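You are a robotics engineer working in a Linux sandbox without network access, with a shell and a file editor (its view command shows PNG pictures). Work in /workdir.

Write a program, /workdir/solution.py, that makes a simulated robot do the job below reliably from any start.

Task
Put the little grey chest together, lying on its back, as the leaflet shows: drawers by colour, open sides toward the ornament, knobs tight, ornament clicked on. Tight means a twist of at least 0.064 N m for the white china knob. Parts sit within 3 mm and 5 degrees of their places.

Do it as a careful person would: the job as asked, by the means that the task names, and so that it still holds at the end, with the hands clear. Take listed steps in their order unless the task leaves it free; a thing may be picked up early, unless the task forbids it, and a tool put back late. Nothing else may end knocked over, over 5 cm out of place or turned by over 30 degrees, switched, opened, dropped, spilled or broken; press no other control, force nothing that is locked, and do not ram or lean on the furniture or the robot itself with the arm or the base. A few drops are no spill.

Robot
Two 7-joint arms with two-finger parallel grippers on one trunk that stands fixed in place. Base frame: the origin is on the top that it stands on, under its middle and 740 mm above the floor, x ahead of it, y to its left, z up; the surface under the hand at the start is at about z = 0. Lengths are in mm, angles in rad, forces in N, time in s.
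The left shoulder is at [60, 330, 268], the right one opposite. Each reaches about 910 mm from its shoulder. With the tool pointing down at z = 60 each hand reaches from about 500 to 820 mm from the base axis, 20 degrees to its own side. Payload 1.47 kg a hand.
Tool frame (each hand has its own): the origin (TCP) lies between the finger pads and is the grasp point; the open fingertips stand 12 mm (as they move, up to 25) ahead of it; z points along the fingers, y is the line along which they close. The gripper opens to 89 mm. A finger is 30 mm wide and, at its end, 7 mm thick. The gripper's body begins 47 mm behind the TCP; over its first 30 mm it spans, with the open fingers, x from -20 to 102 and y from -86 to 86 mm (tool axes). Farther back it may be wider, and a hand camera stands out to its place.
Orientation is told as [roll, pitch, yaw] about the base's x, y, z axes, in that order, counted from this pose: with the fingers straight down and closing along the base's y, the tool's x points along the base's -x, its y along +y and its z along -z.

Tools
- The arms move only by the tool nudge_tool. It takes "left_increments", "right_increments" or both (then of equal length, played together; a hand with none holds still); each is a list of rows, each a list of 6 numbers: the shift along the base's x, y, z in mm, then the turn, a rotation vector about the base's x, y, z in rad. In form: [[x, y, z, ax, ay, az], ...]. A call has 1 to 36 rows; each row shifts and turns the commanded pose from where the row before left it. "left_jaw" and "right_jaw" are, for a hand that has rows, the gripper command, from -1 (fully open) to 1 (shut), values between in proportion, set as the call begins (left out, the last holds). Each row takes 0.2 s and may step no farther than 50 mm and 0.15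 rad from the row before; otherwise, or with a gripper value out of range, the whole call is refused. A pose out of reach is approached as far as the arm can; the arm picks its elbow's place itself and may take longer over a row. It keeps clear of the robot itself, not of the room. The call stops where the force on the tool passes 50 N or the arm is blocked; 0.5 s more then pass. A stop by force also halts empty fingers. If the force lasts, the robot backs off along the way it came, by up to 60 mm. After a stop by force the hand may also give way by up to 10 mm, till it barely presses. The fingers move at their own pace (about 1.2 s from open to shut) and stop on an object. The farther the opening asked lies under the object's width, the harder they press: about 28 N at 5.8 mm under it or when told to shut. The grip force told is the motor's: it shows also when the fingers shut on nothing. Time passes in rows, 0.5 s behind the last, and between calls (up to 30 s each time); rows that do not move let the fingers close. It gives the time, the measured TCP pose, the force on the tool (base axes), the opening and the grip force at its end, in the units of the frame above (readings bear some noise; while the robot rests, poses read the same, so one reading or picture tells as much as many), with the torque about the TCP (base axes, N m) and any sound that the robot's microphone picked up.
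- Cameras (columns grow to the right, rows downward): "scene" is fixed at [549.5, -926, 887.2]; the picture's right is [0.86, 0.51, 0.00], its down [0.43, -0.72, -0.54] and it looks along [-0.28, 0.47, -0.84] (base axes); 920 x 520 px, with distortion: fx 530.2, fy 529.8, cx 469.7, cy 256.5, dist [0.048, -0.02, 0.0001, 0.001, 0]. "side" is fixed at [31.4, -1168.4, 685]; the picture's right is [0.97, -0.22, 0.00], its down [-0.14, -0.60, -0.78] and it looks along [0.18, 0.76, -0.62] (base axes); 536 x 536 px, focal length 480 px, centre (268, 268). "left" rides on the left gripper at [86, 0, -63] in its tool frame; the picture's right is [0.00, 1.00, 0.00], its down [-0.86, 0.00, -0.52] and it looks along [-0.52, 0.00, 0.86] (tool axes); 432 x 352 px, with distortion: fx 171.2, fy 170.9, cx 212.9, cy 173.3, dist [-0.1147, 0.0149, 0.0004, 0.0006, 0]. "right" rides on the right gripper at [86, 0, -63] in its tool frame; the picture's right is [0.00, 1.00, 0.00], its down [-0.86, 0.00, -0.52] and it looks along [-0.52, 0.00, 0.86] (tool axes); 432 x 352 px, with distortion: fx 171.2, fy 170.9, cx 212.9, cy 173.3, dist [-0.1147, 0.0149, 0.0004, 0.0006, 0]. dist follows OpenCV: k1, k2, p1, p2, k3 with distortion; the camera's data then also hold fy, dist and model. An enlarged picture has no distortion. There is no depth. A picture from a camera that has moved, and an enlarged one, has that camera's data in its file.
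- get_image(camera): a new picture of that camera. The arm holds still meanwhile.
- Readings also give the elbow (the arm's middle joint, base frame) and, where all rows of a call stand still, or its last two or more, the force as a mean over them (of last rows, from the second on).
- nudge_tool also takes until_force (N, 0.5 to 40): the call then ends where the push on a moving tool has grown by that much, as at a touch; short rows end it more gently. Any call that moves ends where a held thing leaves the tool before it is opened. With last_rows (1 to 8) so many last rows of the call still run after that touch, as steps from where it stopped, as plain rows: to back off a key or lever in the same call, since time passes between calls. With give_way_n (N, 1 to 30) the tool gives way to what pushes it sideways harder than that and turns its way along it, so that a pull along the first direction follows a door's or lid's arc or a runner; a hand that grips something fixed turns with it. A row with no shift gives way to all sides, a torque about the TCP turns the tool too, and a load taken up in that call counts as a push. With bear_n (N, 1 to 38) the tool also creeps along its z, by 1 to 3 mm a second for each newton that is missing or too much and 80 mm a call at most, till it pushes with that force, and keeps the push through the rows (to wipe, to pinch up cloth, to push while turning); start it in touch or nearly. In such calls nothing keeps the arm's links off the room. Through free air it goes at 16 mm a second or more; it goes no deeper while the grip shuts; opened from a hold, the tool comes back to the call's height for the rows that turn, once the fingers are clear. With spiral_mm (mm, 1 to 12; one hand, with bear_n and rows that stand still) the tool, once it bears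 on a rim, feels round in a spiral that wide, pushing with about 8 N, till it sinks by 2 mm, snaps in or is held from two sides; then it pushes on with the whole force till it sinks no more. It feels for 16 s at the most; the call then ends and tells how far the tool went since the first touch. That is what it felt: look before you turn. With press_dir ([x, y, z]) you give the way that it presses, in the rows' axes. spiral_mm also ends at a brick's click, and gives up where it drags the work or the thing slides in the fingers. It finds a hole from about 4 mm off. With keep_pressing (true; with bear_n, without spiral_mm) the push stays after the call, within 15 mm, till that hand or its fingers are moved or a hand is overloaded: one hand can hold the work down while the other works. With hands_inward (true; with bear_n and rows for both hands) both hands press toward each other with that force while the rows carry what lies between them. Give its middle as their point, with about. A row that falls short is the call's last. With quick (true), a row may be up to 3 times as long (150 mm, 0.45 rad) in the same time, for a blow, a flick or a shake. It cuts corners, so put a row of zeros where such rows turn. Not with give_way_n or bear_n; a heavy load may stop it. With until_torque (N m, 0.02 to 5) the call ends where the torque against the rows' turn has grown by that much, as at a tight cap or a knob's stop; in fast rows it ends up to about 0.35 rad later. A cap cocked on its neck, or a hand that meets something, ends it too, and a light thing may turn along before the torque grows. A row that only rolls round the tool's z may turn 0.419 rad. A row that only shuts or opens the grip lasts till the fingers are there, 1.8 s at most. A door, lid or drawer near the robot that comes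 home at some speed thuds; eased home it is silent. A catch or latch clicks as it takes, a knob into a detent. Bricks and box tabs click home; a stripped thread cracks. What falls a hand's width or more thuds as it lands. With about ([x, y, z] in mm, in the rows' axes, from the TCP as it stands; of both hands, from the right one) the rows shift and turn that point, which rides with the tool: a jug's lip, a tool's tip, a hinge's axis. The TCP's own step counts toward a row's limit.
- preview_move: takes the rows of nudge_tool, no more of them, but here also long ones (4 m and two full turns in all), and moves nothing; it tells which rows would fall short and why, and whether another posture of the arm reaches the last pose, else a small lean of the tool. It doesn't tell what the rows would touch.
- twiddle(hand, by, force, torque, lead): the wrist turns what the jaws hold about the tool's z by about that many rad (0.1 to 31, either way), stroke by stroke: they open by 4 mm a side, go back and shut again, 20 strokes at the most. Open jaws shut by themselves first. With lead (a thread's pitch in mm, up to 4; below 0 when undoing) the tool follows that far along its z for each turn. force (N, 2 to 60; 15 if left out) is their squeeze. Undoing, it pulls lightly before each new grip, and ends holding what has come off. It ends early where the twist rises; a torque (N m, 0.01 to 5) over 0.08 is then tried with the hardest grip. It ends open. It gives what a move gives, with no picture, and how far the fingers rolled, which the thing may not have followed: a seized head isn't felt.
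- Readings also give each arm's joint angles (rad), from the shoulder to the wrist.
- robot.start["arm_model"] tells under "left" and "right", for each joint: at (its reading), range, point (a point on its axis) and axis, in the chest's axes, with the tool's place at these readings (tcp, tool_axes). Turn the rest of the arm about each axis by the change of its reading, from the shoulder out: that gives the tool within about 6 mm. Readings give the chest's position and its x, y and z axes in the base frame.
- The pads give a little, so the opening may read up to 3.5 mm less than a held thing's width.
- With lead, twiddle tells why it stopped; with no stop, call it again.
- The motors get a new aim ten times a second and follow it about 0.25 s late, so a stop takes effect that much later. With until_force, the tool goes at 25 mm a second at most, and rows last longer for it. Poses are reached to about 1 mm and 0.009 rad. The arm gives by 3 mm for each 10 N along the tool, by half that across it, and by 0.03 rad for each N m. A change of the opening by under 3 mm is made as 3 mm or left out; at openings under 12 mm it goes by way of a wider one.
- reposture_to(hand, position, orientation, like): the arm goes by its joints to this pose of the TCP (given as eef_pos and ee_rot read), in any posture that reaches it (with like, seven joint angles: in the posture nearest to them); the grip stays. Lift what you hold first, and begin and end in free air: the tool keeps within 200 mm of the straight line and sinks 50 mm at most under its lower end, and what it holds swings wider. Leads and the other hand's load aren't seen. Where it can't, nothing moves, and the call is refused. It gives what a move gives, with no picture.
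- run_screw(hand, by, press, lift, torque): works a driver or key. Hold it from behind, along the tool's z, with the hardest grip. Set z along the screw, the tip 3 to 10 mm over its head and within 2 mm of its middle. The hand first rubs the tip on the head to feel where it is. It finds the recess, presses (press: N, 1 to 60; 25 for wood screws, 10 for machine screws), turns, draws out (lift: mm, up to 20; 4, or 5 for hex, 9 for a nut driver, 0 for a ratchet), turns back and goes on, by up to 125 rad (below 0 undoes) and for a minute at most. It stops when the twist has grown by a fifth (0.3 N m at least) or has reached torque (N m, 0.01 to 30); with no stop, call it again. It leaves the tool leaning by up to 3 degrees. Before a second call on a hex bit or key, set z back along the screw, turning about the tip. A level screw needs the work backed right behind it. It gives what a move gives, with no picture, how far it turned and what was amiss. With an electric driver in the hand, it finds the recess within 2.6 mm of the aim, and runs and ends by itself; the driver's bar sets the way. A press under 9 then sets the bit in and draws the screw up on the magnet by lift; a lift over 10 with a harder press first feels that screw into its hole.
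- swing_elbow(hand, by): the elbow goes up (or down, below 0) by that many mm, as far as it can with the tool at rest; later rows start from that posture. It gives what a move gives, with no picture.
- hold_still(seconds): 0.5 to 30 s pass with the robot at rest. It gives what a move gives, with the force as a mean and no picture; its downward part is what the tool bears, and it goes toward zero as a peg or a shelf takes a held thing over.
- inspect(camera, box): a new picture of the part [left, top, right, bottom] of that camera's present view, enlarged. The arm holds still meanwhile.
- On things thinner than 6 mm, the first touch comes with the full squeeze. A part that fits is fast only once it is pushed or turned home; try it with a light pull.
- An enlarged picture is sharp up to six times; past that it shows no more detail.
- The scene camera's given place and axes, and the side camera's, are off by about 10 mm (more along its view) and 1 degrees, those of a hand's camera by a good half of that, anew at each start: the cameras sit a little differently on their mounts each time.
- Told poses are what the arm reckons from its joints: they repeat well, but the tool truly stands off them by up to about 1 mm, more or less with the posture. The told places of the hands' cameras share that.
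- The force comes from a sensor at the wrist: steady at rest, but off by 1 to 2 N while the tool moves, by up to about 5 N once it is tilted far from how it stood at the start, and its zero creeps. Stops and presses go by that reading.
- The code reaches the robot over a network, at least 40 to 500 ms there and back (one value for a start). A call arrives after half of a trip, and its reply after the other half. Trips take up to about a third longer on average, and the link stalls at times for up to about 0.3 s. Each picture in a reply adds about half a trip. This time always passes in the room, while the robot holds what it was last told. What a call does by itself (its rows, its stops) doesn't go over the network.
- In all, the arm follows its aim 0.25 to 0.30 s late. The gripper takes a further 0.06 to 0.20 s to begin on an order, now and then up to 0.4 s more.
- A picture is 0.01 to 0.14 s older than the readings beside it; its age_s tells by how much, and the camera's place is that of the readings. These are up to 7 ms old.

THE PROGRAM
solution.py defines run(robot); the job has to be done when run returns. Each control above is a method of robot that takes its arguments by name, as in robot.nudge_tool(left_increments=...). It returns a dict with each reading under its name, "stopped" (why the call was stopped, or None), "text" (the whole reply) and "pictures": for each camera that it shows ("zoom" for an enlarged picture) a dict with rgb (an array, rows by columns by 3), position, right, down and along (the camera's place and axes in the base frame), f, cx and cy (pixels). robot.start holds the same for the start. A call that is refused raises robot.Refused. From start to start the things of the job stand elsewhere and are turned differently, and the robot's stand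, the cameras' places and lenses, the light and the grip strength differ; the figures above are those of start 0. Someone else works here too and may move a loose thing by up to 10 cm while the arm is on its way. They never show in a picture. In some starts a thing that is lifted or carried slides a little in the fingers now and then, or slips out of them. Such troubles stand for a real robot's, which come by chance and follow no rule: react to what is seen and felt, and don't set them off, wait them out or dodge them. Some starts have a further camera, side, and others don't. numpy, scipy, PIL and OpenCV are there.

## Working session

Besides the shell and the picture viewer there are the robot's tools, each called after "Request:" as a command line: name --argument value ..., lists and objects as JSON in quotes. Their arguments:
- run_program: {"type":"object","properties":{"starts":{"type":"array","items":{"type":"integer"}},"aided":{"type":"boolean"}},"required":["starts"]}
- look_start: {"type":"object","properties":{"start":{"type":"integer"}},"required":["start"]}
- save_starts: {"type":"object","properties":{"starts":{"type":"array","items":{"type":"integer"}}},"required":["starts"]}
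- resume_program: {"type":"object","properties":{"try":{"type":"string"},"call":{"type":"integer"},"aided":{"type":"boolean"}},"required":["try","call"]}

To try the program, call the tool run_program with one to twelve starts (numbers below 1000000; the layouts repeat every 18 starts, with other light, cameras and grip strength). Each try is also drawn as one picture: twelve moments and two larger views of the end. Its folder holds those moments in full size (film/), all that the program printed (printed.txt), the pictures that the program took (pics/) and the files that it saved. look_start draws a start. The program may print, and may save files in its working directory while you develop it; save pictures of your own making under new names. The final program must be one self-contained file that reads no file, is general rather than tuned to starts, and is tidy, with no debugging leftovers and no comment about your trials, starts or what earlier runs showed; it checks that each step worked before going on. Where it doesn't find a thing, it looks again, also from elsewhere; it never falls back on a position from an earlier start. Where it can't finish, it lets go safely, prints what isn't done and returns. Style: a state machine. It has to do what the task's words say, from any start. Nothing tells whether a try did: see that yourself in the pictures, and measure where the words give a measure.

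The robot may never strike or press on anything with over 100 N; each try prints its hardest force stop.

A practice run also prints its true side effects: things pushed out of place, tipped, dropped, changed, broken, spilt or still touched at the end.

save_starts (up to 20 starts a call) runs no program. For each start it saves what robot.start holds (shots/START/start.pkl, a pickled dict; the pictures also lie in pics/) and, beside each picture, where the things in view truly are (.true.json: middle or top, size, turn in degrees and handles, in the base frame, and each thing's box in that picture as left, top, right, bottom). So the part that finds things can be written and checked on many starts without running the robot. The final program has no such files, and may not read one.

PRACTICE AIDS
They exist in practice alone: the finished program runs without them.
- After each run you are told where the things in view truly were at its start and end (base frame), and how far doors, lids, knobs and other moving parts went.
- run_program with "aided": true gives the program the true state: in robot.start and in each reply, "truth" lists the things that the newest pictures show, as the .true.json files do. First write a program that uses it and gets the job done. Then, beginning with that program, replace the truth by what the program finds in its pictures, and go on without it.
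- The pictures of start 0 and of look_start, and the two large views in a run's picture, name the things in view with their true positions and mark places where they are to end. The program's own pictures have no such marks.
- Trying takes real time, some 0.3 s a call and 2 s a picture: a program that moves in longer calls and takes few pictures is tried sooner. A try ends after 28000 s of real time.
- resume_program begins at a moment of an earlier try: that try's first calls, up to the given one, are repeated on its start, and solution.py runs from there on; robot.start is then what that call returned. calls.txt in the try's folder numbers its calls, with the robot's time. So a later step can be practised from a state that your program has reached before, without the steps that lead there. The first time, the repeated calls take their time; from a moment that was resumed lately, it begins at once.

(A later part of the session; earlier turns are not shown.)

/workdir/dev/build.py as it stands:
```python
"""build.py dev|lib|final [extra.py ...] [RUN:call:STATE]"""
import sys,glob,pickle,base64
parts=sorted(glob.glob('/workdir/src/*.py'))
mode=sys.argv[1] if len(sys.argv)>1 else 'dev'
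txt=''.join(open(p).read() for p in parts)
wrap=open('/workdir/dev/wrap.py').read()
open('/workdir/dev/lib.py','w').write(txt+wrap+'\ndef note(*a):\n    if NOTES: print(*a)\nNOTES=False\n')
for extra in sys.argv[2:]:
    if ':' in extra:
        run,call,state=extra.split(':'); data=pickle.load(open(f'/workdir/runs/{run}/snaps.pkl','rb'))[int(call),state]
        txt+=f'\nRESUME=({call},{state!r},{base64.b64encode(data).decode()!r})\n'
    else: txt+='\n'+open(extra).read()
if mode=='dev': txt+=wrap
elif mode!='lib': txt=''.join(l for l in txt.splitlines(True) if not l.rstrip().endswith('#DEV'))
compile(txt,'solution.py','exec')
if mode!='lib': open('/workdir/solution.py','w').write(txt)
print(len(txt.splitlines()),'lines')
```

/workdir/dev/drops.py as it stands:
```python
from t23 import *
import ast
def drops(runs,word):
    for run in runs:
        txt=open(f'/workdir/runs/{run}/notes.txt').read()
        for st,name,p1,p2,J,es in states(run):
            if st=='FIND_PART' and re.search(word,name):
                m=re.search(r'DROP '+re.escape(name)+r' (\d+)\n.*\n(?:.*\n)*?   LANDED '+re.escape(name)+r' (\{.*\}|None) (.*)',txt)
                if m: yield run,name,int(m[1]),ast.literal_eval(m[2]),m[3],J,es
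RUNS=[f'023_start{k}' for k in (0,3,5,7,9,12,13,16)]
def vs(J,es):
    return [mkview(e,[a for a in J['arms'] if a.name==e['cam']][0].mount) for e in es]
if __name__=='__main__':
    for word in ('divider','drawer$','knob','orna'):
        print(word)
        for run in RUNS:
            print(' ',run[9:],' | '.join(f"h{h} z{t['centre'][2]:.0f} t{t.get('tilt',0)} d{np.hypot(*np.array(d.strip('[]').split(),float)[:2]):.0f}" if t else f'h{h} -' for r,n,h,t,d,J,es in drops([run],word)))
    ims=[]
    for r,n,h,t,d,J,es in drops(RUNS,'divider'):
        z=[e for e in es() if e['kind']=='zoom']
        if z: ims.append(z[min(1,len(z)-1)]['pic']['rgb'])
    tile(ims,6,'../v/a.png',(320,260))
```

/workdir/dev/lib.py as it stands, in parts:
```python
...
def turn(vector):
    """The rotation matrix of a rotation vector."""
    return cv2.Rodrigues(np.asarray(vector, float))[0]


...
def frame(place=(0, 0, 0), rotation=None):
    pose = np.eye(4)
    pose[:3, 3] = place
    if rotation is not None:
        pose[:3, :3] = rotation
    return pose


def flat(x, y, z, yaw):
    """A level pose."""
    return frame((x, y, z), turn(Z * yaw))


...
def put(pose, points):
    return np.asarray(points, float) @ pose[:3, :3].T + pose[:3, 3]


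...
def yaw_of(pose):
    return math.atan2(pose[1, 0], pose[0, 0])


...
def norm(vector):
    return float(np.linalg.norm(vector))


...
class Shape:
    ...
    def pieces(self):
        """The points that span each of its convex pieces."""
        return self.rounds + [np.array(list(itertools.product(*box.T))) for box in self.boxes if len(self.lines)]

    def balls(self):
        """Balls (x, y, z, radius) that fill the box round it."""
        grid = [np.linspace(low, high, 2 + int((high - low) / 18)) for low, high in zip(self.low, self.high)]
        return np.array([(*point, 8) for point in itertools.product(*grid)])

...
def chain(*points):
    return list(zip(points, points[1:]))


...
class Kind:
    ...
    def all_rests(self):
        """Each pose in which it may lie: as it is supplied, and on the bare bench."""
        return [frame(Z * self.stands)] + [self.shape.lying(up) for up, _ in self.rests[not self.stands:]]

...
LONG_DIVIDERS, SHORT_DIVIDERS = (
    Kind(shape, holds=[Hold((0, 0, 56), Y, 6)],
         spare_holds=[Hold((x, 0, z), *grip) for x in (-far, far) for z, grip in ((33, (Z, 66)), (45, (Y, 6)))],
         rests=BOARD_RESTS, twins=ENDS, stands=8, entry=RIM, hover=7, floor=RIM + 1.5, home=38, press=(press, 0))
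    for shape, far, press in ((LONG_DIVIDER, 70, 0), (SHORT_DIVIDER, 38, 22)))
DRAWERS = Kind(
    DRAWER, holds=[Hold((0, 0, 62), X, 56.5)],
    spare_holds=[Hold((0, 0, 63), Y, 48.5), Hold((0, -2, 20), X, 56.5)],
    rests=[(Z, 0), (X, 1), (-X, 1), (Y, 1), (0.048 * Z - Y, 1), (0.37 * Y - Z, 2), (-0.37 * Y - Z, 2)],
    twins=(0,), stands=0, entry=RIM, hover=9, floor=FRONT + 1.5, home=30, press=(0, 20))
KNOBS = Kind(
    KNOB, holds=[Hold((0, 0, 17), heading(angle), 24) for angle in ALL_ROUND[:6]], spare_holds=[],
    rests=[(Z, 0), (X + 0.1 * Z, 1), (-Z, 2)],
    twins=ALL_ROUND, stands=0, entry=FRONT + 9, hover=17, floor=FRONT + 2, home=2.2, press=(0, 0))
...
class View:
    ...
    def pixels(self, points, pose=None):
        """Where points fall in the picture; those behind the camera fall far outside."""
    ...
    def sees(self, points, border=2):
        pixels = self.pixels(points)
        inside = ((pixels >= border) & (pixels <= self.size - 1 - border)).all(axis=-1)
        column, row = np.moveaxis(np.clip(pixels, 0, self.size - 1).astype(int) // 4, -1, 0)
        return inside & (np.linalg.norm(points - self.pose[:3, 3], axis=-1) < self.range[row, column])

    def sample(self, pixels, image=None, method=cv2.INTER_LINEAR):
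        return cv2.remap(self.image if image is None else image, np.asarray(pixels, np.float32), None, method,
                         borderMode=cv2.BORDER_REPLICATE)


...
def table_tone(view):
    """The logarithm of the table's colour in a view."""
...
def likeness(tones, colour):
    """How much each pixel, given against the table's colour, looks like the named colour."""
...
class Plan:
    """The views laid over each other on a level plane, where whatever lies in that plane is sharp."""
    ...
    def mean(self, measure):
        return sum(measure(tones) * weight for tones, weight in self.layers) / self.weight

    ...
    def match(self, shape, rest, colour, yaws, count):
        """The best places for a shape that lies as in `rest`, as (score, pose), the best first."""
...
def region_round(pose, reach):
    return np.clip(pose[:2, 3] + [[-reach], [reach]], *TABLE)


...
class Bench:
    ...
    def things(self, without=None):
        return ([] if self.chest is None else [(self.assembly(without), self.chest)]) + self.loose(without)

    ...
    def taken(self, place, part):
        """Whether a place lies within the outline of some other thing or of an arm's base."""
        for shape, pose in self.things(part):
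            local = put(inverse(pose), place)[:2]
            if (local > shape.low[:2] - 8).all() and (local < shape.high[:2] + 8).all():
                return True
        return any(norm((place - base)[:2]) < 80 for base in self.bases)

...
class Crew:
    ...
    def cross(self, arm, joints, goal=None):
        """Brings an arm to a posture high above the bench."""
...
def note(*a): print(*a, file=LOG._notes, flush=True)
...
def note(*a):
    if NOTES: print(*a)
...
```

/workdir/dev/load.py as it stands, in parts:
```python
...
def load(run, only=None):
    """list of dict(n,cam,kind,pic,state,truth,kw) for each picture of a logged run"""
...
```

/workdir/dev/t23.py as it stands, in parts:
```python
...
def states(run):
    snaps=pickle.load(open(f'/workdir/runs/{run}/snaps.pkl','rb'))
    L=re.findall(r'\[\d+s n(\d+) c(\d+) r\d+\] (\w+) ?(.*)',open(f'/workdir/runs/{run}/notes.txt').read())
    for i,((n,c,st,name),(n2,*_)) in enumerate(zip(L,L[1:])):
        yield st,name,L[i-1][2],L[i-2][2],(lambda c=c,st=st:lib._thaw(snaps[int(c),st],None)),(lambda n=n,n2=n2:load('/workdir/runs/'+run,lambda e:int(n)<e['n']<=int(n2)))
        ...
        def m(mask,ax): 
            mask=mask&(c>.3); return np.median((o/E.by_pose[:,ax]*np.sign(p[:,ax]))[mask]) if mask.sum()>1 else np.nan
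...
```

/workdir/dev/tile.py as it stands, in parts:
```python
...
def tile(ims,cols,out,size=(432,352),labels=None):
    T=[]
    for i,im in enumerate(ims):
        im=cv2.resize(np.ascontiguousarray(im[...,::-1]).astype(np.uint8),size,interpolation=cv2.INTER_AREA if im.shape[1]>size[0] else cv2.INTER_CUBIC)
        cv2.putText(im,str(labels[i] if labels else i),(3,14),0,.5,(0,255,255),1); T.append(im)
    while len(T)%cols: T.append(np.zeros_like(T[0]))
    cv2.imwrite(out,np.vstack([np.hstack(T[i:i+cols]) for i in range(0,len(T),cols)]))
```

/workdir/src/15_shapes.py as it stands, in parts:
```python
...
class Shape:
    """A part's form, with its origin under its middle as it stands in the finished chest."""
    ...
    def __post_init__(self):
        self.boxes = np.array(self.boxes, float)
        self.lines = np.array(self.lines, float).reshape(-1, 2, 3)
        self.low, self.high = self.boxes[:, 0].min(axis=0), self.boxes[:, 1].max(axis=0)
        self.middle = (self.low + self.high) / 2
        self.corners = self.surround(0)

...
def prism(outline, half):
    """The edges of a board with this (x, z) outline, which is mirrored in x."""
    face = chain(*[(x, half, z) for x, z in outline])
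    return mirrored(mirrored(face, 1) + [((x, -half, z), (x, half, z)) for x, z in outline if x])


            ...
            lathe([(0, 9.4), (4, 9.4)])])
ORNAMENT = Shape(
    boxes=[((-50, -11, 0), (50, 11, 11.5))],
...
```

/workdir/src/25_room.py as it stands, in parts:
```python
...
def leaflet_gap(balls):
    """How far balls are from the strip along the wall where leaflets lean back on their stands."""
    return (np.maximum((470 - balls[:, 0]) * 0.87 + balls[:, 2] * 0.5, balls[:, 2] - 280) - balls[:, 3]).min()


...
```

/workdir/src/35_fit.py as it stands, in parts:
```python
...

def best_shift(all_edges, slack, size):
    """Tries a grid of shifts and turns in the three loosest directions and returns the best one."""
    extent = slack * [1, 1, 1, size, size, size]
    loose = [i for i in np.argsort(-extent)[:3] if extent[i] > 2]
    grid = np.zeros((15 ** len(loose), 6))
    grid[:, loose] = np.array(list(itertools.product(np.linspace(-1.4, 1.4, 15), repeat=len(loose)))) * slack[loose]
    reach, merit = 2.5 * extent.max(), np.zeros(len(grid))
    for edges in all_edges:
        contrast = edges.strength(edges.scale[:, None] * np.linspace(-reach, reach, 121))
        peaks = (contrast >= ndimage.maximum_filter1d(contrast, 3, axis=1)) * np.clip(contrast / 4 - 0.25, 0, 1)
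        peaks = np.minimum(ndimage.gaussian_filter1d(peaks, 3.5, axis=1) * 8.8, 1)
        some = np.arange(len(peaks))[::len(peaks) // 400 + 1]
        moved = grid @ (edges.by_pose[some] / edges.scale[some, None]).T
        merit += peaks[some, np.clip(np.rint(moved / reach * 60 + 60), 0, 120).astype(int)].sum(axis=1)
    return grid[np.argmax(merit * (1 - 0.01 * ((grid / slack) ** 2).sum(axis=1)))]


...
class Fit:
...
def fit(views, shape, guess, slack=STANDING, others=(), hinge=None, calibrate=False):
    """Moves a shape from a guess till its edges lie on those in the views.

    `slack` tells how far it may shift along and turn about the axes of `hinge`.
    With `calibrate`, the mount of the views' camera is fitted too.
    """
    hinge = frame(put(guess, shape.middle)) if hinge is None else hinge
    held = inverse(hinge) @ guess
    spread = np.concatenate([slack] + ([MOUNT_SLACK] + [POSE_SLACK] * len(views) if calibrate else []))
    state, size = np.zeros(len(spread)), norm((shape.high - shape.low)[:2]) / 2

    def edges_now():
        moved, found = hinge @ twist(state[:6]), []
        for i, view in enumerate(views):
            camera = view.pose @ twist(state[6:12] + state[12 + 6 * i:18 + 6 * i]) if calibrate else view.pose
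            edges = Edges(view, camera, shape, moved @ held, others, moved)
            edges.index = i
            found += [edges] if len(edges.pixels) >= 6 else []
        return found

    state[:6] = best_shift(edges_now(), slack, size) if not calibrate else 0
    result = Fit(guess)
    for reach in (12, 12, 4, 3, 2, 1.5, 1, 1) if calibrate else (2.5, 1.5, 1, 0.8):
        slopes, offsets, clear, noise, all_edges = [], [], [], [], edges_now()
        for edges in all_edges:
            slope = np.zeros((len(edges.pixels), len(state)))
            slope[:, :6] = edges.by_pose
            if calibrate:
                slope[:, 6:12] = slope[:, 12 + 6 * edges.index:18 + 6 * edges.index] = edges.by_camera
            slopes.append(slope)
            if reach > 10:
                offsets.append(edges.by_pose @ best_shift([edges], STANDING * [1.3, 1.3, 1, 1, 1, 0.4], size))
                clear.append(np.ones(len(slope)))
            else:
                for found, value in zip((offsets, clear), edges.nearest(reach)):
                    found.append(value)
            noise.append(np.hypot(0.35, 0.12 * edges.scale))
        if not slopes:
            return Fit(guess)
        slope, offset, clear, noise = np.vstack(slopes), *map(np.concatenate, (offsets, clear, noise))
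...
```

View /workdir/v/a.png

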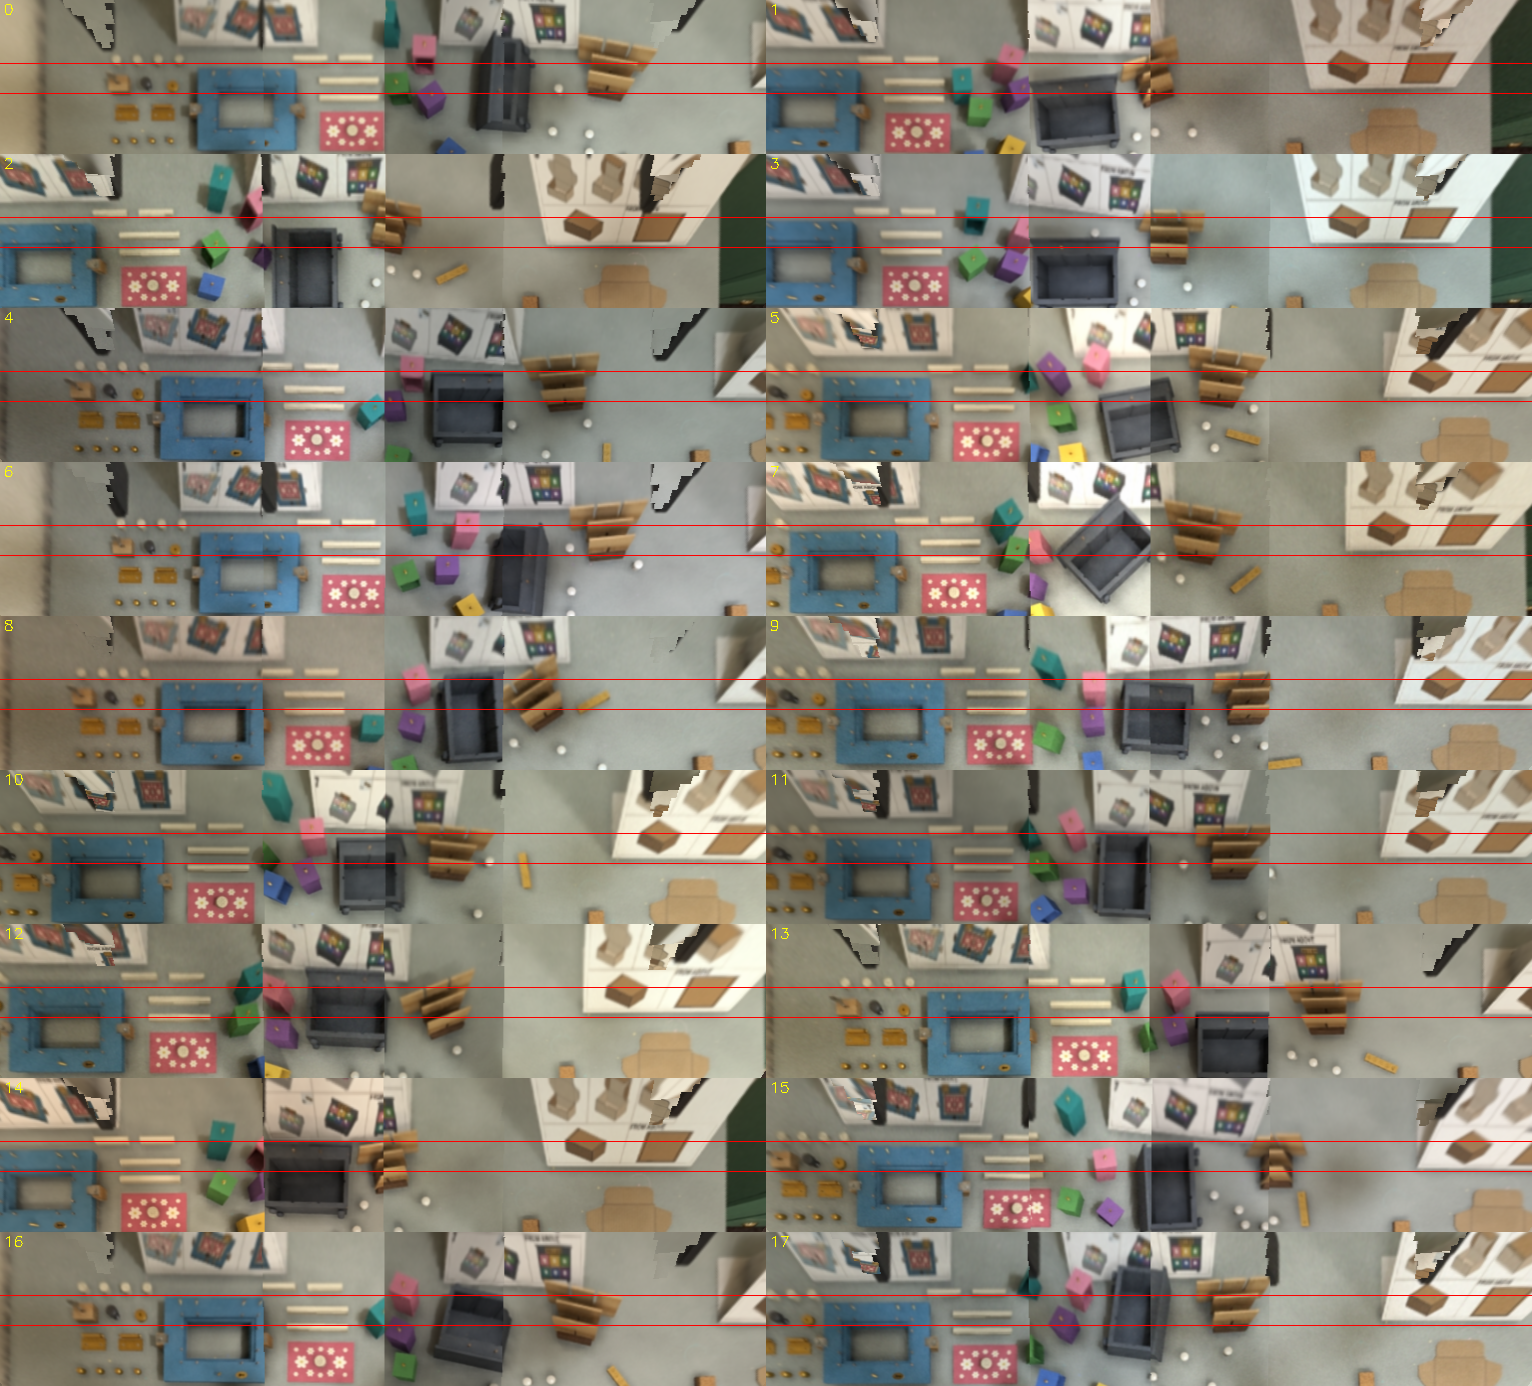

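```bash
cd /workdir; cp -r src dev/src_bak2; python - <<'E'
from dev.ed import *
sub('25_room.py','''    return (np.maximum((470 - balls[:, 0]) * 0.87 + balls[:, 2] * 0.5, balls[:, 2] - 280) - balls[:, 3]).min()''',
'''    x, y, z, radius = balls.T
    foot = np.interp(y, (-400, -320), (380, 470))
    return (np.maximum((foot - x) * 0.87 + z * 0.5, z - 280) - radius).min()''')
E
python dev/build.py lib; cd dev; cat > t36.py <<'E'
from drops import *
import sys
for r,n,h,t,d,J,es in drops(RUNS,sys.argv[1]):
    if not t: continue
    J=J(); es=es(); part=J['part']; bench=J['bench']; kind=part.kind; shape=kind.shape
    at=np.array(t['centre']); last=frame(at-np.array(d.strip('[]').split(),float))
    far=[e for e in es if e['kind']!='zoom'][:2]; views=vs(J,far); region=region_round(last,260); found=[]
    for rest in kind.all_rests():
        top = round(put(rest, np.vstack(shape.pieces()[kind is DRAWERS:]))[:, 2].max() - 3 * (kind is KNOBS))
        yaws = [0] if kind is KNOBS and abs(rest[2, 2]) > 0.99 else np.arange(0, math.pi, 4 / shape.high[0])
        found += Plan(views, top, region).match(shape, rest, part.colour, yaws, 14)
    found=[(s,put(p,shape.middle)) for s,p in found]
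    tr=[(s,bench.taken(m,part)) for s,m in found if norm((m-at)[:2])<30]
    fa=[(round(s,2),m[:2].round().tolist()) for s,m in found if norm((m-at)[:2])>45 and not bench.taken(m,part)]
    print(r[9:],n[:12],'t',t.get('tilt'),'z',at[2],'true',round(max([s for s,k in tr if not k],default=0),2),round(max([s for s,k in tr],default=0),2),'false',max(fa,default=0),flush=True)
E
export OMP_NUM_THREADS=1; (python t36.py 'divider' > /tmp/a.txt &  python t36.py 'drawer$' > /tmp/b.txt; wait); cat /tmp/a.txt; grep -v "t 0 " /tmp/b.txt
```

```text
1795 lines
0 long divider t 43 z 46.0 true 0.64 0.7 false (0.41, [559.0, -610.0])
0 right short  t 8 z 41.0 true 0.64 0.64 false (0.66, [465.0, -643.0])
3 long divider t 112 z 23.0 true 0.76 0.76 false (0.5, [463.0, -126.0])
3 right short  t 4 z 41.0 true 0.66 0.66 false (0.59, [435.0, -99.0])
3 left short d t 0 z 41.0 true 0.68 0.68 false (0.65, [407.0, -74.0])
5 long divider t 5 z 41.0 true 0.66 0.66 false (0.64, [416.0, -147.0])
5 right short  t 8 z 41.0 true 0.71 0.71 false (0.65, [466.0, -163.0])
5 left short d t 8 z 41.0 true 0.66 0.66 false (0.68, [463.0, -174.0])
7 long divider t 0 z 41.0 true 0.66 0.66 false (0.49, [466.0, -94.0])
7 right short  t 0 z 41.0 true 0.72 0.72 false (0.68, [461.0, -138.0])
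7 left short d t 0 z 41.0 true 0.72 0.72 false (0.68, [464.0, -120.0])
9 long divider t 43 z 46.0 true 0.57 0.57 false (0.6, [443.0, -182.0])
9 left short d t 8 z 41.0 true 0.54 0.54 false (0.58, [438.0, -349.0])
12 long divider t 43 z 46.0 true 0.62 0.62 false (0.67, [435.0, -106.0])
12 right short  t 0 z 57.0 true 0.65 0.65 false (0.62, [418.0, -97.0])
13 long divider t 0 z 41.0 true 0.69 0.69 false (0.68, [422.0, -469.0])
13 right short  t 0 z 41.0 true 0.65 0.65 false (0.66, [429.0, -488.0])
13 left short d t 4 z 41.0 true 0.66 0.66 false (0.68, [429.0, -487.0])
16 long divider t 4 z 41.0 true 0.7 0.7 false (0.76, [446.0, -642.0])
16 right short  t 36 z 47.0 true 0.58 0.68 false (0.69, [428.0, -621.0])
0 green drawer t 90 z 28.0 true 0.79 0.79 false 0
0 pink drawer t 90 z 24.0 true 0.81 0.81 false (0.32, [269.0, 11.0])
0 blue drawer t 90 z 28.0 true 0.77 0.77 false (0.18, [-59.0, -51.0])
3 yellow drawe t 90 z 24.0 true 0.78 0.78 false (0.31, [236.0, 400.0])
3 purple drawe t 90 z 24.0 true 0.79 0.79 false (0.31, [290.0, 453.0])
3 blue drawer t 90 z 28.0 true 0 0 false (0.12, [-68.0, 503.0])
5 yellow drawe t 90 z 28.0 true 0.84 0.84 false 0
5 pink drawer t 90 z 24.0 true 0.81 0.81 false (0.31, [272.0, 395.0])
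5 purple drawe t 90 z 24.0 true 0.52 0.74 false (0.12, [446.0, 103.0])
5 teal drawer t 90 z 24.0 true 0.78 0.78 false 0
7 green drawer t 90 z 28.0 true 0.8 0.8 false 0
7 yellow drawe t 90 z 28.0 true 0.8 0.8 false (0.35, [159.0, 319.0])
7 teal drawer t 90 z 28.0 true 0.83 0.83 false (0.2, [351.0, 446.0])
9 green drawer t 83 z 26.0 true 0.8 0.8 false (0.27, [282.0, 299.0])
9 pink drawer t 90 z 28.0 true 0.8 0.8 false (0.36, [234.0, 347.0])
9 blue drawer t 90 z 28.0 true 0.83 0.83 false (0.16, [-55.0, 183.0])
12 pink drawer t 90 z 24.0 true 0.76 0.76 false (0.38, [307.0, 510.0])
12 blue drawer t 90 z 28.0 true 0.74 0.74 false (0.13, [-47.0, 433.0])
12 teal drawer t 90 z 28.0 true 0.86 0.86 false (0.15, [410.0, 393.0])
13 yellow drawe t 42 z 47.0 true 0.61 0.61 false 0
13 pink drawer t 90 z 28.0 true 0.82 0.82 false (0.37, [276.0, 124.0])
13 teal drawer t 90 z 32.0 true 0.83 0.83 false 0
16 yellow drawe t 87 z 23.0 true 0 0 false (0.24, [26.0, -105.0])
16 pink drawer t 90 z 24.0 true 0.79 0.79 false (0.38, [309.0, 124.0])
16 blue drawer t 90 z 24.0 true 0.76 0.76 false 0
```

```bash
cd /workdir/dev; cat > t37.py <<'E'
from drops import *
import sys
ims=[]
for word in ('divider','drawer$'):
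  for r,n,h,t,d,J,es in drops(RUNS,word):
    if not t or t.get('tilt',0) in (0,4,5,8,90) and t['centre'][2] not in (57,32): continue
    J=J(); es=es(); part=J['part']; at=np.array(t['centre'])
    print(r,n,t,len([e for e in es if e['kind']!='zoom']))
    for v in vs(J,[e for e in es if e['kind']!='zoom'][2:4]):
        L=likeness(np.log(v.image+3)-table_tone(v),part.colour)
        c=tuple(map(float,v.pixels(at))); 
        ims+=[cv2.getRectSubPix(np.clip(v.image,0,255).astype(np.uint8),(230,170),c),cv2.getRectSubPix(np.repeat((L*255).astype(np.uint8)[...,None],3,2),(230,170),c)]
tile(ims,8,'../v/a.png',(230,170))
E
python t37.py
```

```text
023_start0 long divider {'name': 'long divider', 'centre': [437.0, -675.0, 46.0], 'size': [191.0, 6.0, 66.0], 'yaw': -101.0, 'tilt': 43, 'foot_top_z': [19.0, 72.0]} 6
023_start3 long divider {'name': 'long divider', 'centre': [452.0, -62.0, 23.0], 'size': [191.0, 6.0, 66.0], 'yaw': -79.0, 'tilt': 112, 'foot_top_z': [0.0, 47.0]} 6
023_start9 long divider {'name': 'long divider', 'centre': [406.0, -289.0, 46.0], 'size': [191.0, 6.0, 66.0], 'yaw': -88.0, 'tilt': 43, 'foot_top_z': [19.0, 72.0]} 6
023_start12 long divider {'name': 'long divider', 'centre': [403.0, -154.0, 46.0], 'size': [191.0, 6.0, 66.0], 'yaw': -69.0, 'tilt': 43, 'foot_top_z': [19.0, 72.0]} 6
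023_start12 right short divider {'name': 'short divider', 'centre': [352.0, -173.0, 57.0], 'size': [111.0, 6.0, 66.0], 'yaw': -69.0, 'tilt': 0, 'foot_top_z': [24.0, 90.0]} 6
023_start16 right short divider {'name': 'short divider', 'centre': [372.0, -580.0, 47.0], 'size': [111.0, 6.0, 66.0], 'yaw': -103.0, 'tilt': 36, 'foot_top_z': [19.0, 76.0]} 6
023_start9 green drawer {'name': 'small green drawer', 'centre': [303.0, 349.0, 26.0], 'size': [57.0, 49.0, 79.0], 'yaw': -17.0, 'tilt': 83, 'foot_top_z': [-3.0, 56.0]} 6
023_start13 yellow drawer {'name': 'small yellow drawer', 'centre': [111.0, -15.0, 47.0], 'size': [57.0, 49.0, 79.0], 'yaw': 62.0, 'tilt': 42, 'foot_top_z': [-1.0, 95.0]} 6
023_start13 teal drawer {'name': 'small teal drawer', 'centre': [359.0, 96.0, 32.0], 'size': [57.0, 49.0, 79.0], 'yaw': -105.0, 'tilt': 90, 'foot_top_z': [0.0, 63.0]} 6
023_start16 yellow drawer {'name': 'small yellow drawer', 'centre': [-17.0, -149.0, 23.0], 'size': [57.0, 49.0, 79.0], 'yaw': 118.0, 'tilt': 87, 'foot_top_z': [-3.0, 49.0]} 4
```

View /workdir/v/a.png

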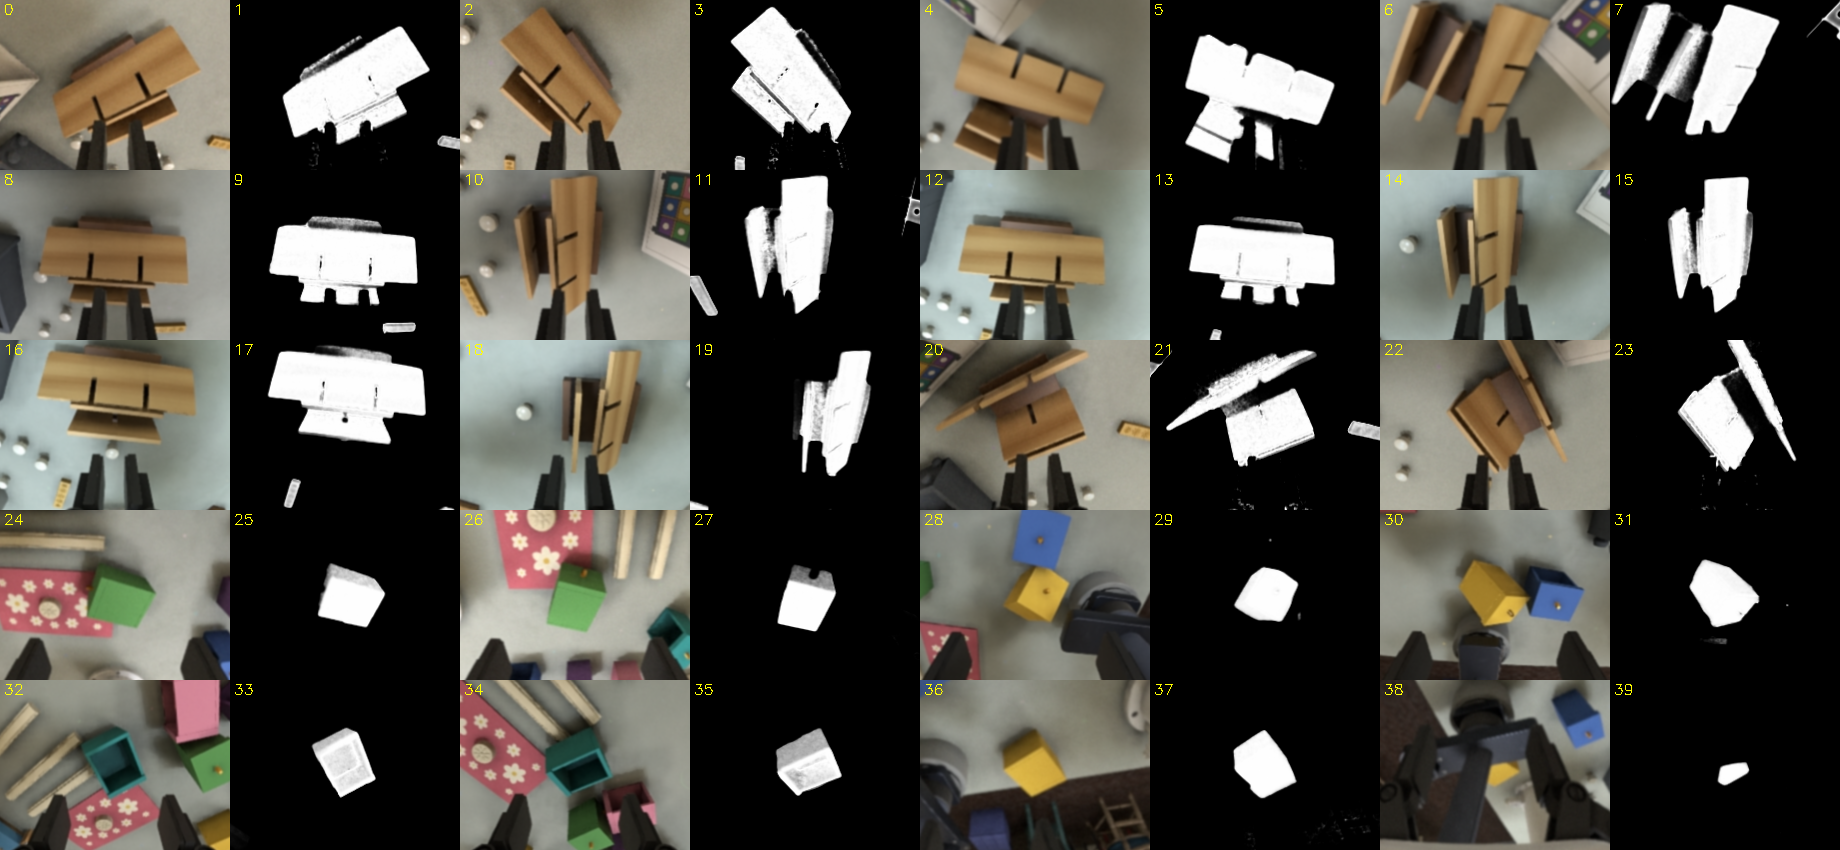

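```bash
cd /workdir; cat > src/37_tumbled.py <<'E'


# ---------------------------------------------------------------- a thing that may lie anyhow

SQUARE = np.vstack([np.linspace(a, b, 6, endpoint=False) for a, b in chain((1, 1), (-1, 1), (-1, -1), (1, -1), (1, 1))])
FACES = np.array([np.roll(np.c_[np.ones(len(SQUARE)), SQUARE], axis, axis=1) for axis in range(3)])


class Silhouette:
    """Where a view shows a colour, leaving out what the robot or other things may hide."""

    def __init__(self, view, colour, place, others):
        gain = likeness(np.log(view.image + 3) - table_tone(view), colour) - 0.5
        gain *= np.kron(view.range > norm(place - view.pose[:3, 3]), np.ones((4, 4)))[:view.size[1], :view.size[0]]
        for shape, pose in others:
            points = put(pose, shape.balls()[:, :3])
            if norm(points.mean(axis=0) - place) < 260 and view.sees(points).any():
                hull = cv2.convexHull(np.rint(view.pixels(points)).astype(np.int32))
                cv2.polylines(cv2.fillConvexPoly(gain, hull, 0), [hull], True, 0, 3)
        gain[[0, -1]] = 0
        self.view, self.sums = view, np.float32(np.cumsum(gain, axis=1) - gain / 2)

    def overlap(self, half, places, rotations):
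        """For boxes in many poses, how many more pixels they cover with the colour than without it.

        By Green's theorem the sum over a face is that of the rows' running sums along its rim.
        """
        eye = np.einsum("nji,nj->ni", rotations, self.view.pose[:3, 3] - places)
        side = np.sign(eye) * (abs(eye) > half)
        rims = (FACES * half * side[..., None, None]).reshape(len(places), -1, 3) @ rotations.transpose(0, 2, 1)
        pixels = self.view.pixels(rims + places[:, None]).reshape(-1, len(SQUARE), 2)
        onward = np.roll(pixels, 1, axis=1)
        sums = self.view.sample((pixels + onward) / 2, self.sums) * (onward - pixels)[..., 1]
        return (sums.sum(axis=1).reshape(-1, 3) * side).sum(axis=1)


def likely_poses(views, shape, colour, place, others):
    """The poses near a place in which a shape's box best covers the colour in these views, the best first."""
    silhouettes = [Silhouette(view, colour, place, others) for view in views]
    half, chance, count, trials = (shape.high - shape.low) / 2, np.random.default_rng(0), 60, 30
    places, rotations = place + chance.normal(0, 8, (count, 3)), Rotation.random(count, 0).as_matrix()
    for scale in np.geomspace(1, 0.03, 40):
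        steps = chance.normal(0, scale, (count, trials, 6)) * (chance.random((count, trials, 6)) < 0.5)
        steps[:, 0] = 0
        steps = steps.reshape(-1, 6)
        rotations = np.repeat(rotations, trials, axis=0)
        places = np.repeat(places, trials, axis=0) + np.einsum("nij,nj->ni", rotations, 16 * steps[:, :3])
        levers = np.hypot(np.roll(half, 1), np.roll(half, 2))
        rotations = rotations @ Rotation.from_rotvec(steps[:, 3:] * 25 / levers).as_matrix()
        places[:, 2] = np.maximum(places[:, 2], abs(rotations[:, 2]) @ half - 2)
        scores = sum(silhouette.overlap(half, places, rotations) for silhouette in silhouettes)
        best = scores.reshape(count, trials).argmax(axis=1) + np.arange(count) * trials
        places, rotations, scores = places[best], rotations[best], scores[best]
    return [(scores[i], frame(places[i], rotations[i]) @ frame(-shape.middle)) for i in np.argsort(-scores)]
E
python dev/build.py lib; cd dev; cat > t38.py <<'E'
from drops import *
import sys
def cases(word,hard=True):
  for r,n,h,t,d,J,es in drops(RUNS,word):
    if not t or hard and t.get('tilt',0) in (0,4,5,8,90) and t['centre'][2] not in (57,32): continue
    J=J(); es=es(); part=J['part']; at=np.array(t['centre'])
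    # put the earlier dropped parts where the truth has them, if upright
    for p in J['bench'].parts:
        if p.pose is None and p is not part and p.kind in (LONG_DIVIDERS,SHORT_DIVIDERS) and (r,p.name) in FOUND: p.pose=FOUND[r,p.name]
    yield r,n,t,J,part,at,vs(J,[e for e in es if e['kind']!='zoom'][2:]),vs(J,[e for e in es if e['kind']=='zoom'])
try: FOUND=pickle.load(open('/tmp/found.pkl','rb'))
except: FOUND={}
if __name__=='__main__':
  for word in sys.argv[1:]:
    for r,n,t,J,part,at,wide,zoom in cases(word):
        t0=time.time(); shape=part.kind.shape
        P=likely_poses(wide,shape,part.colour,at+[8,-8,10],J['bench'].things(part))
        print(r[9:],n,t['tilt'],len(wide),round(time.time()-t0,1),'s')
        print('    ',' | '.join(f"{s:.0f} d{norm(put(p,shape.middle)-at):.0f} t{np.degrees(np.arccos(abs(p[2,2]))):.0f}" for s,p in P[:40:4]),flush=True)
E
export OMP_NUM_THREADS=1; (python t38.py 'divider' > /tmp/a.txt &  python t38.py 'drawer$' > /tmp/b.txt; wait); cat /tmp/a.txt /tmp/b.txt
```

```text
1849 lines
0 long divider 43 4 2.5 s
     6615 d2 t43 | 6612 d2 t43 | 6611 d2 t43 | 6608 d2 t43 | 6607 d2 t43 | 6603 d2 t44 | 6578 d3 t45 | 6576 d3 t45 | 6575 d3 t45 | 6572 d3 t42
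3 long divider 112 4 1.6 s
     12232 d1 t71 | 12231 d1 t71 | 12230 d1 t71 | 12229 d1 t71 | 12228 d1 t71 | 12227 d1 t70 | 12227 d1 t71 | 12226 d1 t70 | 12224 d1 t71 | 12223 d1 t71
9 long divider 43 4 1.7 s
     6660 d5 t44 | 6651 d5 t45 | 6632 d3 t43 | 6622 d4 t44 | 6614 d3 t44 | 6597 d3 t44 | 6573 d3 t45 | 6531 d5 t48 | 6528 d6 t47 | 6434 d4 t40
12 long divider 43 4 1.6 s
     6792 d6 t42 | 6788 d8 t40 | 6786 d7 t41 | 6783 d7 t41 | 6780 d7 t41 | 6770 d8 t40 | 6741 d10 t38 | 6681 d8 t40 | 6516 d7 t43 | 6016 d23 t44
12 right short divider 0 4 1.6 s
     3366 d48 t87 | 3281 d47 t76 | 3253 d43 t82 | 3176 d58 t52 | 3153 d58 t51 | 3120 d58 t44 | 3081 d38 t77 | 3060 d63 t84 | 3032 d39 t89 | 3023 d38 t74
16 right short divider 36 4 1.6 s
     3242 d26 t82 | 3229 d26 t82 | 3049 d25 t81 | 2933 d16 t65 | 2889 d6 t58 | 2877 d6 t59 | 2826 d15 t81 | 2774 d5 t39 | 2740 d24 t76 | 2717 d24 t73
9 green drawer 83 4 2.6 s
     4400 d6 t87 | 4399 d6 t87 | 4399 d6 t87 | 4398 d6 t86 | 4396 d6 t86 | 4391 d6 t86 | 4241 d7 t90 | 4240 d6 t89 | 4239 d7 t90 | 4230 d6 t89
13 yellow drawer 42 4 1.8 s
     3577 d4 t42 | 3575 d4 t42 | 3574 d4 t42 | 3573 d4 t42 | 3571 d4 t42 | 3570 d3 t42 | 3566 d4 t42 | 3299 d5 t61 | 3297 d5 t60 | 3294 d4 t61
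13 teal drawer 90 4 1.8 s
     3795 d7 t90 | 3790 d7 t90 | 3783 d7 t90 | 3779 d6 t90 | 3776 d6 t90 | 3775 d6 t90 | 3774 d6 t90 | 3772 d5 t88 | 3674 d6 t90 | 3673 d5 t90
16 yellow drawer 87 2 0.9 s
     1014 d11 t87 | 1012 d11 t80 | 1009 d28 t61 | 1002 d26 t61 | 1001 d18 t78 | 1000 d19 t79 | 998 d31 t62 | 992 d17 t72 | 987 d24 t72 | 976 d27 t38
```

```bash
cd /workdir; cat >> src/37_tumbled.py <<'E'


def fit_anyhow(wide, close, shape, colour, place, others):
    """Fits a shape that lies near a place in any pose: first to its colour in wide views, then to its edges."""
    found, distinct = likely_poses(wide, shape, colour, place, others), []
    for score, pose in found:
        if score > 0.85 * found[0][0] and all(
                np.linalg.norm(put(pose, shape.corners)[:, None] - put(other, shape.corners), axis=2).min(axis=1).max() > 5
                for other in distinct):
            distinct.append(pose)
    flips = [frame(shape.middle, turn(math.pi * axis)) @ frame(-shape.middle) for axis in (0 * X, X, Y, Z)]
    fits = [Fit(pose @ flip) for pose in distinct[:6] for flip in flips]
    for views, slack, kept in ((wide, 3.0, 8), (wide + close, 2.1, 4), (wide + close, 1.0, 1)):
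        slack = slack * np.r_[1, 1, 1, 1 / shape.levers]
        fits = sorted((fit(views, shape, one.pose, slack, others, one.pose @ frame(shape.middle)) for one in fits),
                      key=lambda one: -one.evidence)[:kept]
        note("   anyhow", len(distinct), [(round(one.support, 2), round(one.evidence), one.pose[2, :3].round(1).tolist()) for one in fits[:4]])  #DEV
    return fits[0]
E
python - <<'E'
from dev.ed import *
sub('37_tumbled.py','''        levers = np.hypot(np.roll(half, 1), np.roll(half, 2))
        rotations = rotations @ Rotation.from_rotvec(steps[:, 3:] * 25 / levers).as_matrix()''','''        rotations = rotations @ Rotation.from_rotvec(25 * steps[:, 3:] / shape.levers).as_matrix()''',
'half, chance, count, trials = (shape.high - shape.low) / 2,','half, chance, count, trials = shape.half,')
sub('15_shapes.py','''        self.middle = (self.low + self.high) / 2
''','''        self.middle, self.half = (self.low + self.high) / 2, (self.high - self.low) / 2
        self.levers = np.hypot(np.roll(self.half, 1), np.roll(self.half, 2))    # its reach round each of its axes
''','''ORNAMENT = Shape(''','''RACK = Shape(boxes=[((-45, -56, 0), (45, 56, 24))], lines=prism([(0, 24), (45, 24)], 56))
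ORNAMENT = Shape(''')
sub('35_fit.py','''    state, size = np.zeros(len(spread)), norm((shape.high - shape.low)[:2]) / 2
''','''    state = np.zeros(len(spread))
    levers = np.linalg.norm(np.cross(put(held, shape.corners)[:, None] - put(held, shape.middle), np.eye(3)), axis=2).max(axis=0)
''','best_shift(edges_now(), slack, size)','best_shift(edges_now(), slack, levers)','[1.3, 1.3, 1, 1, 1, 0.4], size)','[1.3, 1.3, 1, 1, 1, 0.4], levers)',
'def best_shift(all_edges, slack, size):','def best_shift(all_edges, slack, levers):','slack * [1, 1, 1, size, size, size]','slack * np.r_[1, 1, 1, levers]')
E
python dev/build.py lib; cd dev; cat > t39.py <<'E'
from t38 import *
import t38
def survey_rack(r):
    for st,name,p1,p2,J,es in states(r):
        if st=='PICK':
            P=[p.pose for p in J()['bench'].parts[:3]]
            return flat(*np.mean([p[:2,3] for p in P],axis=0),0,yaw_of(P[0]))
hard=len(sys.argv)<3; ims=[]
for r,n,t,J,part,at,wide,zoom in cases(sys.argv[1],hard and 'div' not in sys.argv[1]):
    t0=time.time(); shape=part.kind.shape; others=J['bench'].things(part)+[(RACK,survey_rack(r))]
    if not wide: continue
    f=fit_anyhow(wide,zoom,shape,part.colour,at+[8,-8,10],others); FOUND[r,n]=f.pose
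    c=put(f.pose,shape.middle+(4.5*Z if part.kind is DRAWERS else 0))
    print(r[9:],n,'true t',t.get('tilt'),'fit t',round(np.degrees(np.arccos(f.pose[2,2]))),'yaw',t['yaw'],round(np.degrees(yaw_of(f.pose))),'d',(c-at).round(1),'sup',round(f.support,2),len(wide),round(time.time()-t0),'s',flush=True)
if 'div' in sys.argv[1]: pickle.dump(FOUND,open('/tmp/found.pkl','wb'))
E
export OMP_NUM_THREADS=1; (python t39.py 'divider' > /tmp/a.txt &  python t39.py 'drawer$' all > /tmp/b.txt; wait); cat /tmp/a.txt /tmp/b.txt
```

```text
1869 lines
0 long divider true t 43 fit t 42 yaw -101.0 79 d [-0.3  0.3  0.2] sup 0.88 4 8 s
0 right short divider true t 8 fit t 7 yaw -101.0 -101 d [0.4 0.1 0.7] sup 0.88 4 6 s
3 long divider true t 112 fit t 115 yaw -79.0 -159 d [  1.8  52.3 127. ] sup 0.26 4 7 s
3 right short divider true t 4 fit t 69 yaw -91.0 -78 d [ 70.7 -36.4 -20.9] sup 0.52 4 8 s
3 left short divider true t 0 fit t 107 yaw -92.0 -127 d [ 82.2  35.8 -26.2] sup 0.29 4 7 s
5 long divider true t 5 fit t 5 yaw -99.0 80 d [-1.5 -0.5  0.3] sup 0.81 4 7 s
5 right short divider true t 8 fit t 127 yaw -99.0 -106 d [-3.3  1.5 19.6] sup 0.35 4 8 s
5 left short divider true t 8 fit t 128 yaw -99.0 82 d [27.8 -9.1 32.1] sup 0.35 4 7 s
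7 long divider true t 0 fit t 0 yaw -101.0 79 d [-0.2  0.4  0.7] sup 0.89 4 5 s
7 right short divider true t 0 fit t 1 yaw -102.0 -102 d [1.  0.6 0.3] sup 0.77 4 5 s
7 left short divider true t 0 fit t 112 yaw -102.0 -104 d [ 5.2 -3.9 27.6] sup 0.39 4 7 s
9 long divider true t 43 fit t 43 yaw -88.0 -88 d [ 0.5 -1.6  0.7] sup 0.81 4 9 s
9 left short divider true t 8 fit t 107 yaw -88.0 -135 d [-78.9  53.1 -17.3] sup 0.76 4 4 s
12 long divider true t 43 fit t 43 yaw -69.0 -69 d [0.8 0.7 0.4] sup 0.83 4 7 s
12 right short divider true t 0 fit t 0 yaw -69.0 -69 d [1.5 1.2 0.8] sup 0.82 4 7 s
13 long divider true t 0 fit t 0 yaw -89.0 91 d [ 0.4 -0.6  0.4] sup 0.91 4 5 s
13 right short divider true t 0 fit t 1 yaw -89.0 -89 d [ 0.4 -1.   0.7] sup 0.81 4 7 s
13 left short divider true t 4 fit t 21 yaw -88.0 89 d [ 5.9 -1.4 27.2] sup 0.41 4 7 s
16 long divider true t 4 fit t 4 yaw -103.0 77 d [ 0.5 -1.5  0.8] sup 0.88 4 7 s
16 right short divider true t 36 fit t 42 yaw -103.0 130 d [24.9  2.3 -8.5] sup 0.33 4 7 s
0 green drawer true t 90 fit t 90 yaw -51.0 -162 d [-0.6 -0.5  1. ] sup 0.8 4 9 s
0 pink drawer true t 90 fit t 90 yaw 0.0 0 d [-0.1  0.3  1.2] sup 0.79 4 7 s
0 purple drawer true t 0 fit t 1 yaw -50.0 -50 d [-1.1 -0.5  0.3] sup 0.76 4 5 s
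0 blue drawer true t 90 fit t 91 yaw -145.0 -82 d [0.5 0.9 1.8] sup 0.73 4 9 s
0 teal drawer true t 0 fit t 0 yaw 178.0 178 d [-0.6 -0.  -0. ] sup 0.72 4 5 s
3 green drawer true t 0 fit t 0 yaw -50.0 -50 d [ 0.5 -0.1  0.1] sup 0.78 4 7 s
3 yellow drawer true t 90 fit t 58 yaw -139.0 133 d [27.6 12.5 34.2] sup 0.57 2 4 s
3 pink drawer true t 0 fit t 0 yaw -108.0 -108 d [ 0.9 -0.4 -0.1] sup 0.68 4 8 s
3 purple drawer true t 90 fit t 90 yaw -112.0 -112 d [ 0.3 -0.6  0.8] sup 0.7 3 6 s
3 blue drawer true t 90 fit t 90 yaw -131.0 -16 d [-0.3  0.2  1.2] sup 0.71 4 6 s
3 teal drawer true t 0 fit t 0 yaw 87.0 86 d [ 0.7 -0.2  0. ] sup 0.78 4 7 s
5 yellow drawer true t 90 fit t 90 yaw 173.0 99 d [ 0.  -0.4  0.5] sup 0.71 3 6 s
5 pink drawer true t 90 fit t 90 yaw -54.0 -54 d [ 1.5 -1.   1.1] sup 0.76 4 8 s
5 purple drawer true t 90 fit t 90 yaw -70.0 -70 d [ 0.3 -0.6  1.2] sup 0.74 4 7 s
5 blue drawer true t 0 fit t 1 yaw 165.0 165 d [-0.2 -1.  -0.2] sup 0.75 3 6 s
5 teal drawer true t 90 fit t 90 yaw -20.0 -21 d [ 0.6 -0.   1.3] sup 0.65 4 6 s
7 green drawer true t 90 fit t 90 yaw 82.0 -104 d [-0.1  0.3  0.5] sup 0.74 4 7 s
7 yellow drawer true t 90 fit t 90 yaw 82.0 179 d [-3.4 -1.2  5.9] sup 0.67 2 4 s
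7 pink drawer true t 0 fit t 0 yaw -85.0 -85 d [-0.7 -0.9  0.2] sup 0.71 4 7 s
7 purple drawer true t 0 fit t 0 yaw -15.0 -15 d [-0.8 -0.  -0.1] sup 0.74 3 5 s
7 blue drawer true t 0 fit t 1 yaw 93.0 93 d [ 0.5 -0.4 -0.2] sup 0.72 3 5 s
7 teal drawer true t 90 fit t 90 yaw 14.0 -16 d [-0.2  0.1  1.4] sup 0.77 4 6 s
9 green drawer true t 83 fit t 83 yaw -17.0 -17 d [ 0.6 -0.3  1.1] sup 0.69 4 7 s
9 yellow drawer true t 0 fit t 0 yaw 53.0 53 d [ 0.6 -1.1  0.4] sup 0.73 4 7 s
9 pink drawer true t 90 fit t 90 yaw 75.0 -151 d [0.1 0.3 1.6] sup 0.7 4 6 s
9 purple drawer true t 0 fit t 0 yaw -82.0 -83 d [-0.8 -0.8  0. ] sup 0.72 4 6 s
9 blue drawer true t 90 fit t 90 yaw 123.0 88 d [-0.8 -1.2  1.7] sup 0.64 4 6 s
9 teal drawer true t 0 fit t 0 yaw 17.0 17 d [ 0.3  0.9 -0. ] sup 0.66 4 6 s
12 green drawer true t 0 fit t 1 yaw -86.0 -86 d [ 1.   0.2 -0.4] sup 0.69 4 6 s
12 yellow drawer true t 0 fit t 125 yaw 58.0 135 d [ 20.6 -11.   12.1] sup 0.55 2 3 s
12 pink drawer true t 90 fit t 90 yaw 78.0 77 d [0.4 0.4 1.1] sup 0.72 4 7 s
12 purple drawer true t 0 fit t 1 yaw -95.0 -96 d [0.5 0.4 0.2] sup 0.74 4 7 s
12 blue drawer true t 90 fit t 90 yaw 81.0 119 d [ 8.2 -4.2 -0.2] sup 0.68 2 3 s
12 teal drawer true t 90 fit t 89 yaw 163.0 -44 d [0.8 0.7 0.4] sup 0.73 4 6 s
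13 green drawer true t 0 fit t 0 yaw -180.0 -180 d [ 0.3 -0.9 -0.5] sup 0.66 4 7 s
13 yellow drawer true t 42 fit t 42 yaw 62.0 62 d [-0.1 -0.7  0.7] sup 0.62 4 7 s
13 pink drawer true t 90 fit t 90 yaw 47.0 -139 d [ 0.3 -0.4  1.4] sup 0.7 4 5 s
13 blue drawer true t 0 fit t 0 yaw -111.0 -111 d [ 0.2 -0.2  0.2] sup 0.7 4 5 s
13 teal drawer true t 90 fit t 90 yaw -105.0 -106 d [0.5 0.2 0.8] sup 0.76 4 6 s
16 yellow drawer true t 87 fit t 87 yaw 118.0 112 d [-0.   0.9  2.5] sup 0.41 2 4 s
16 pink drawer true t 90 fit t 91 yaw -77.0 -77 d [ 0.5 -1.5  0.9] sup 0.77 4 7 s
16 blue drawer true t 90 fit t 90 yaw -143.0 -143 d [ 0.7 -1.4  0.9] sup 0.54 4 8 s
16 teal drawer true t 0 fit t 0 yaw -140.0 -141 d [-0.5  0.3  1. ] sup 0.79 4 6 s
```

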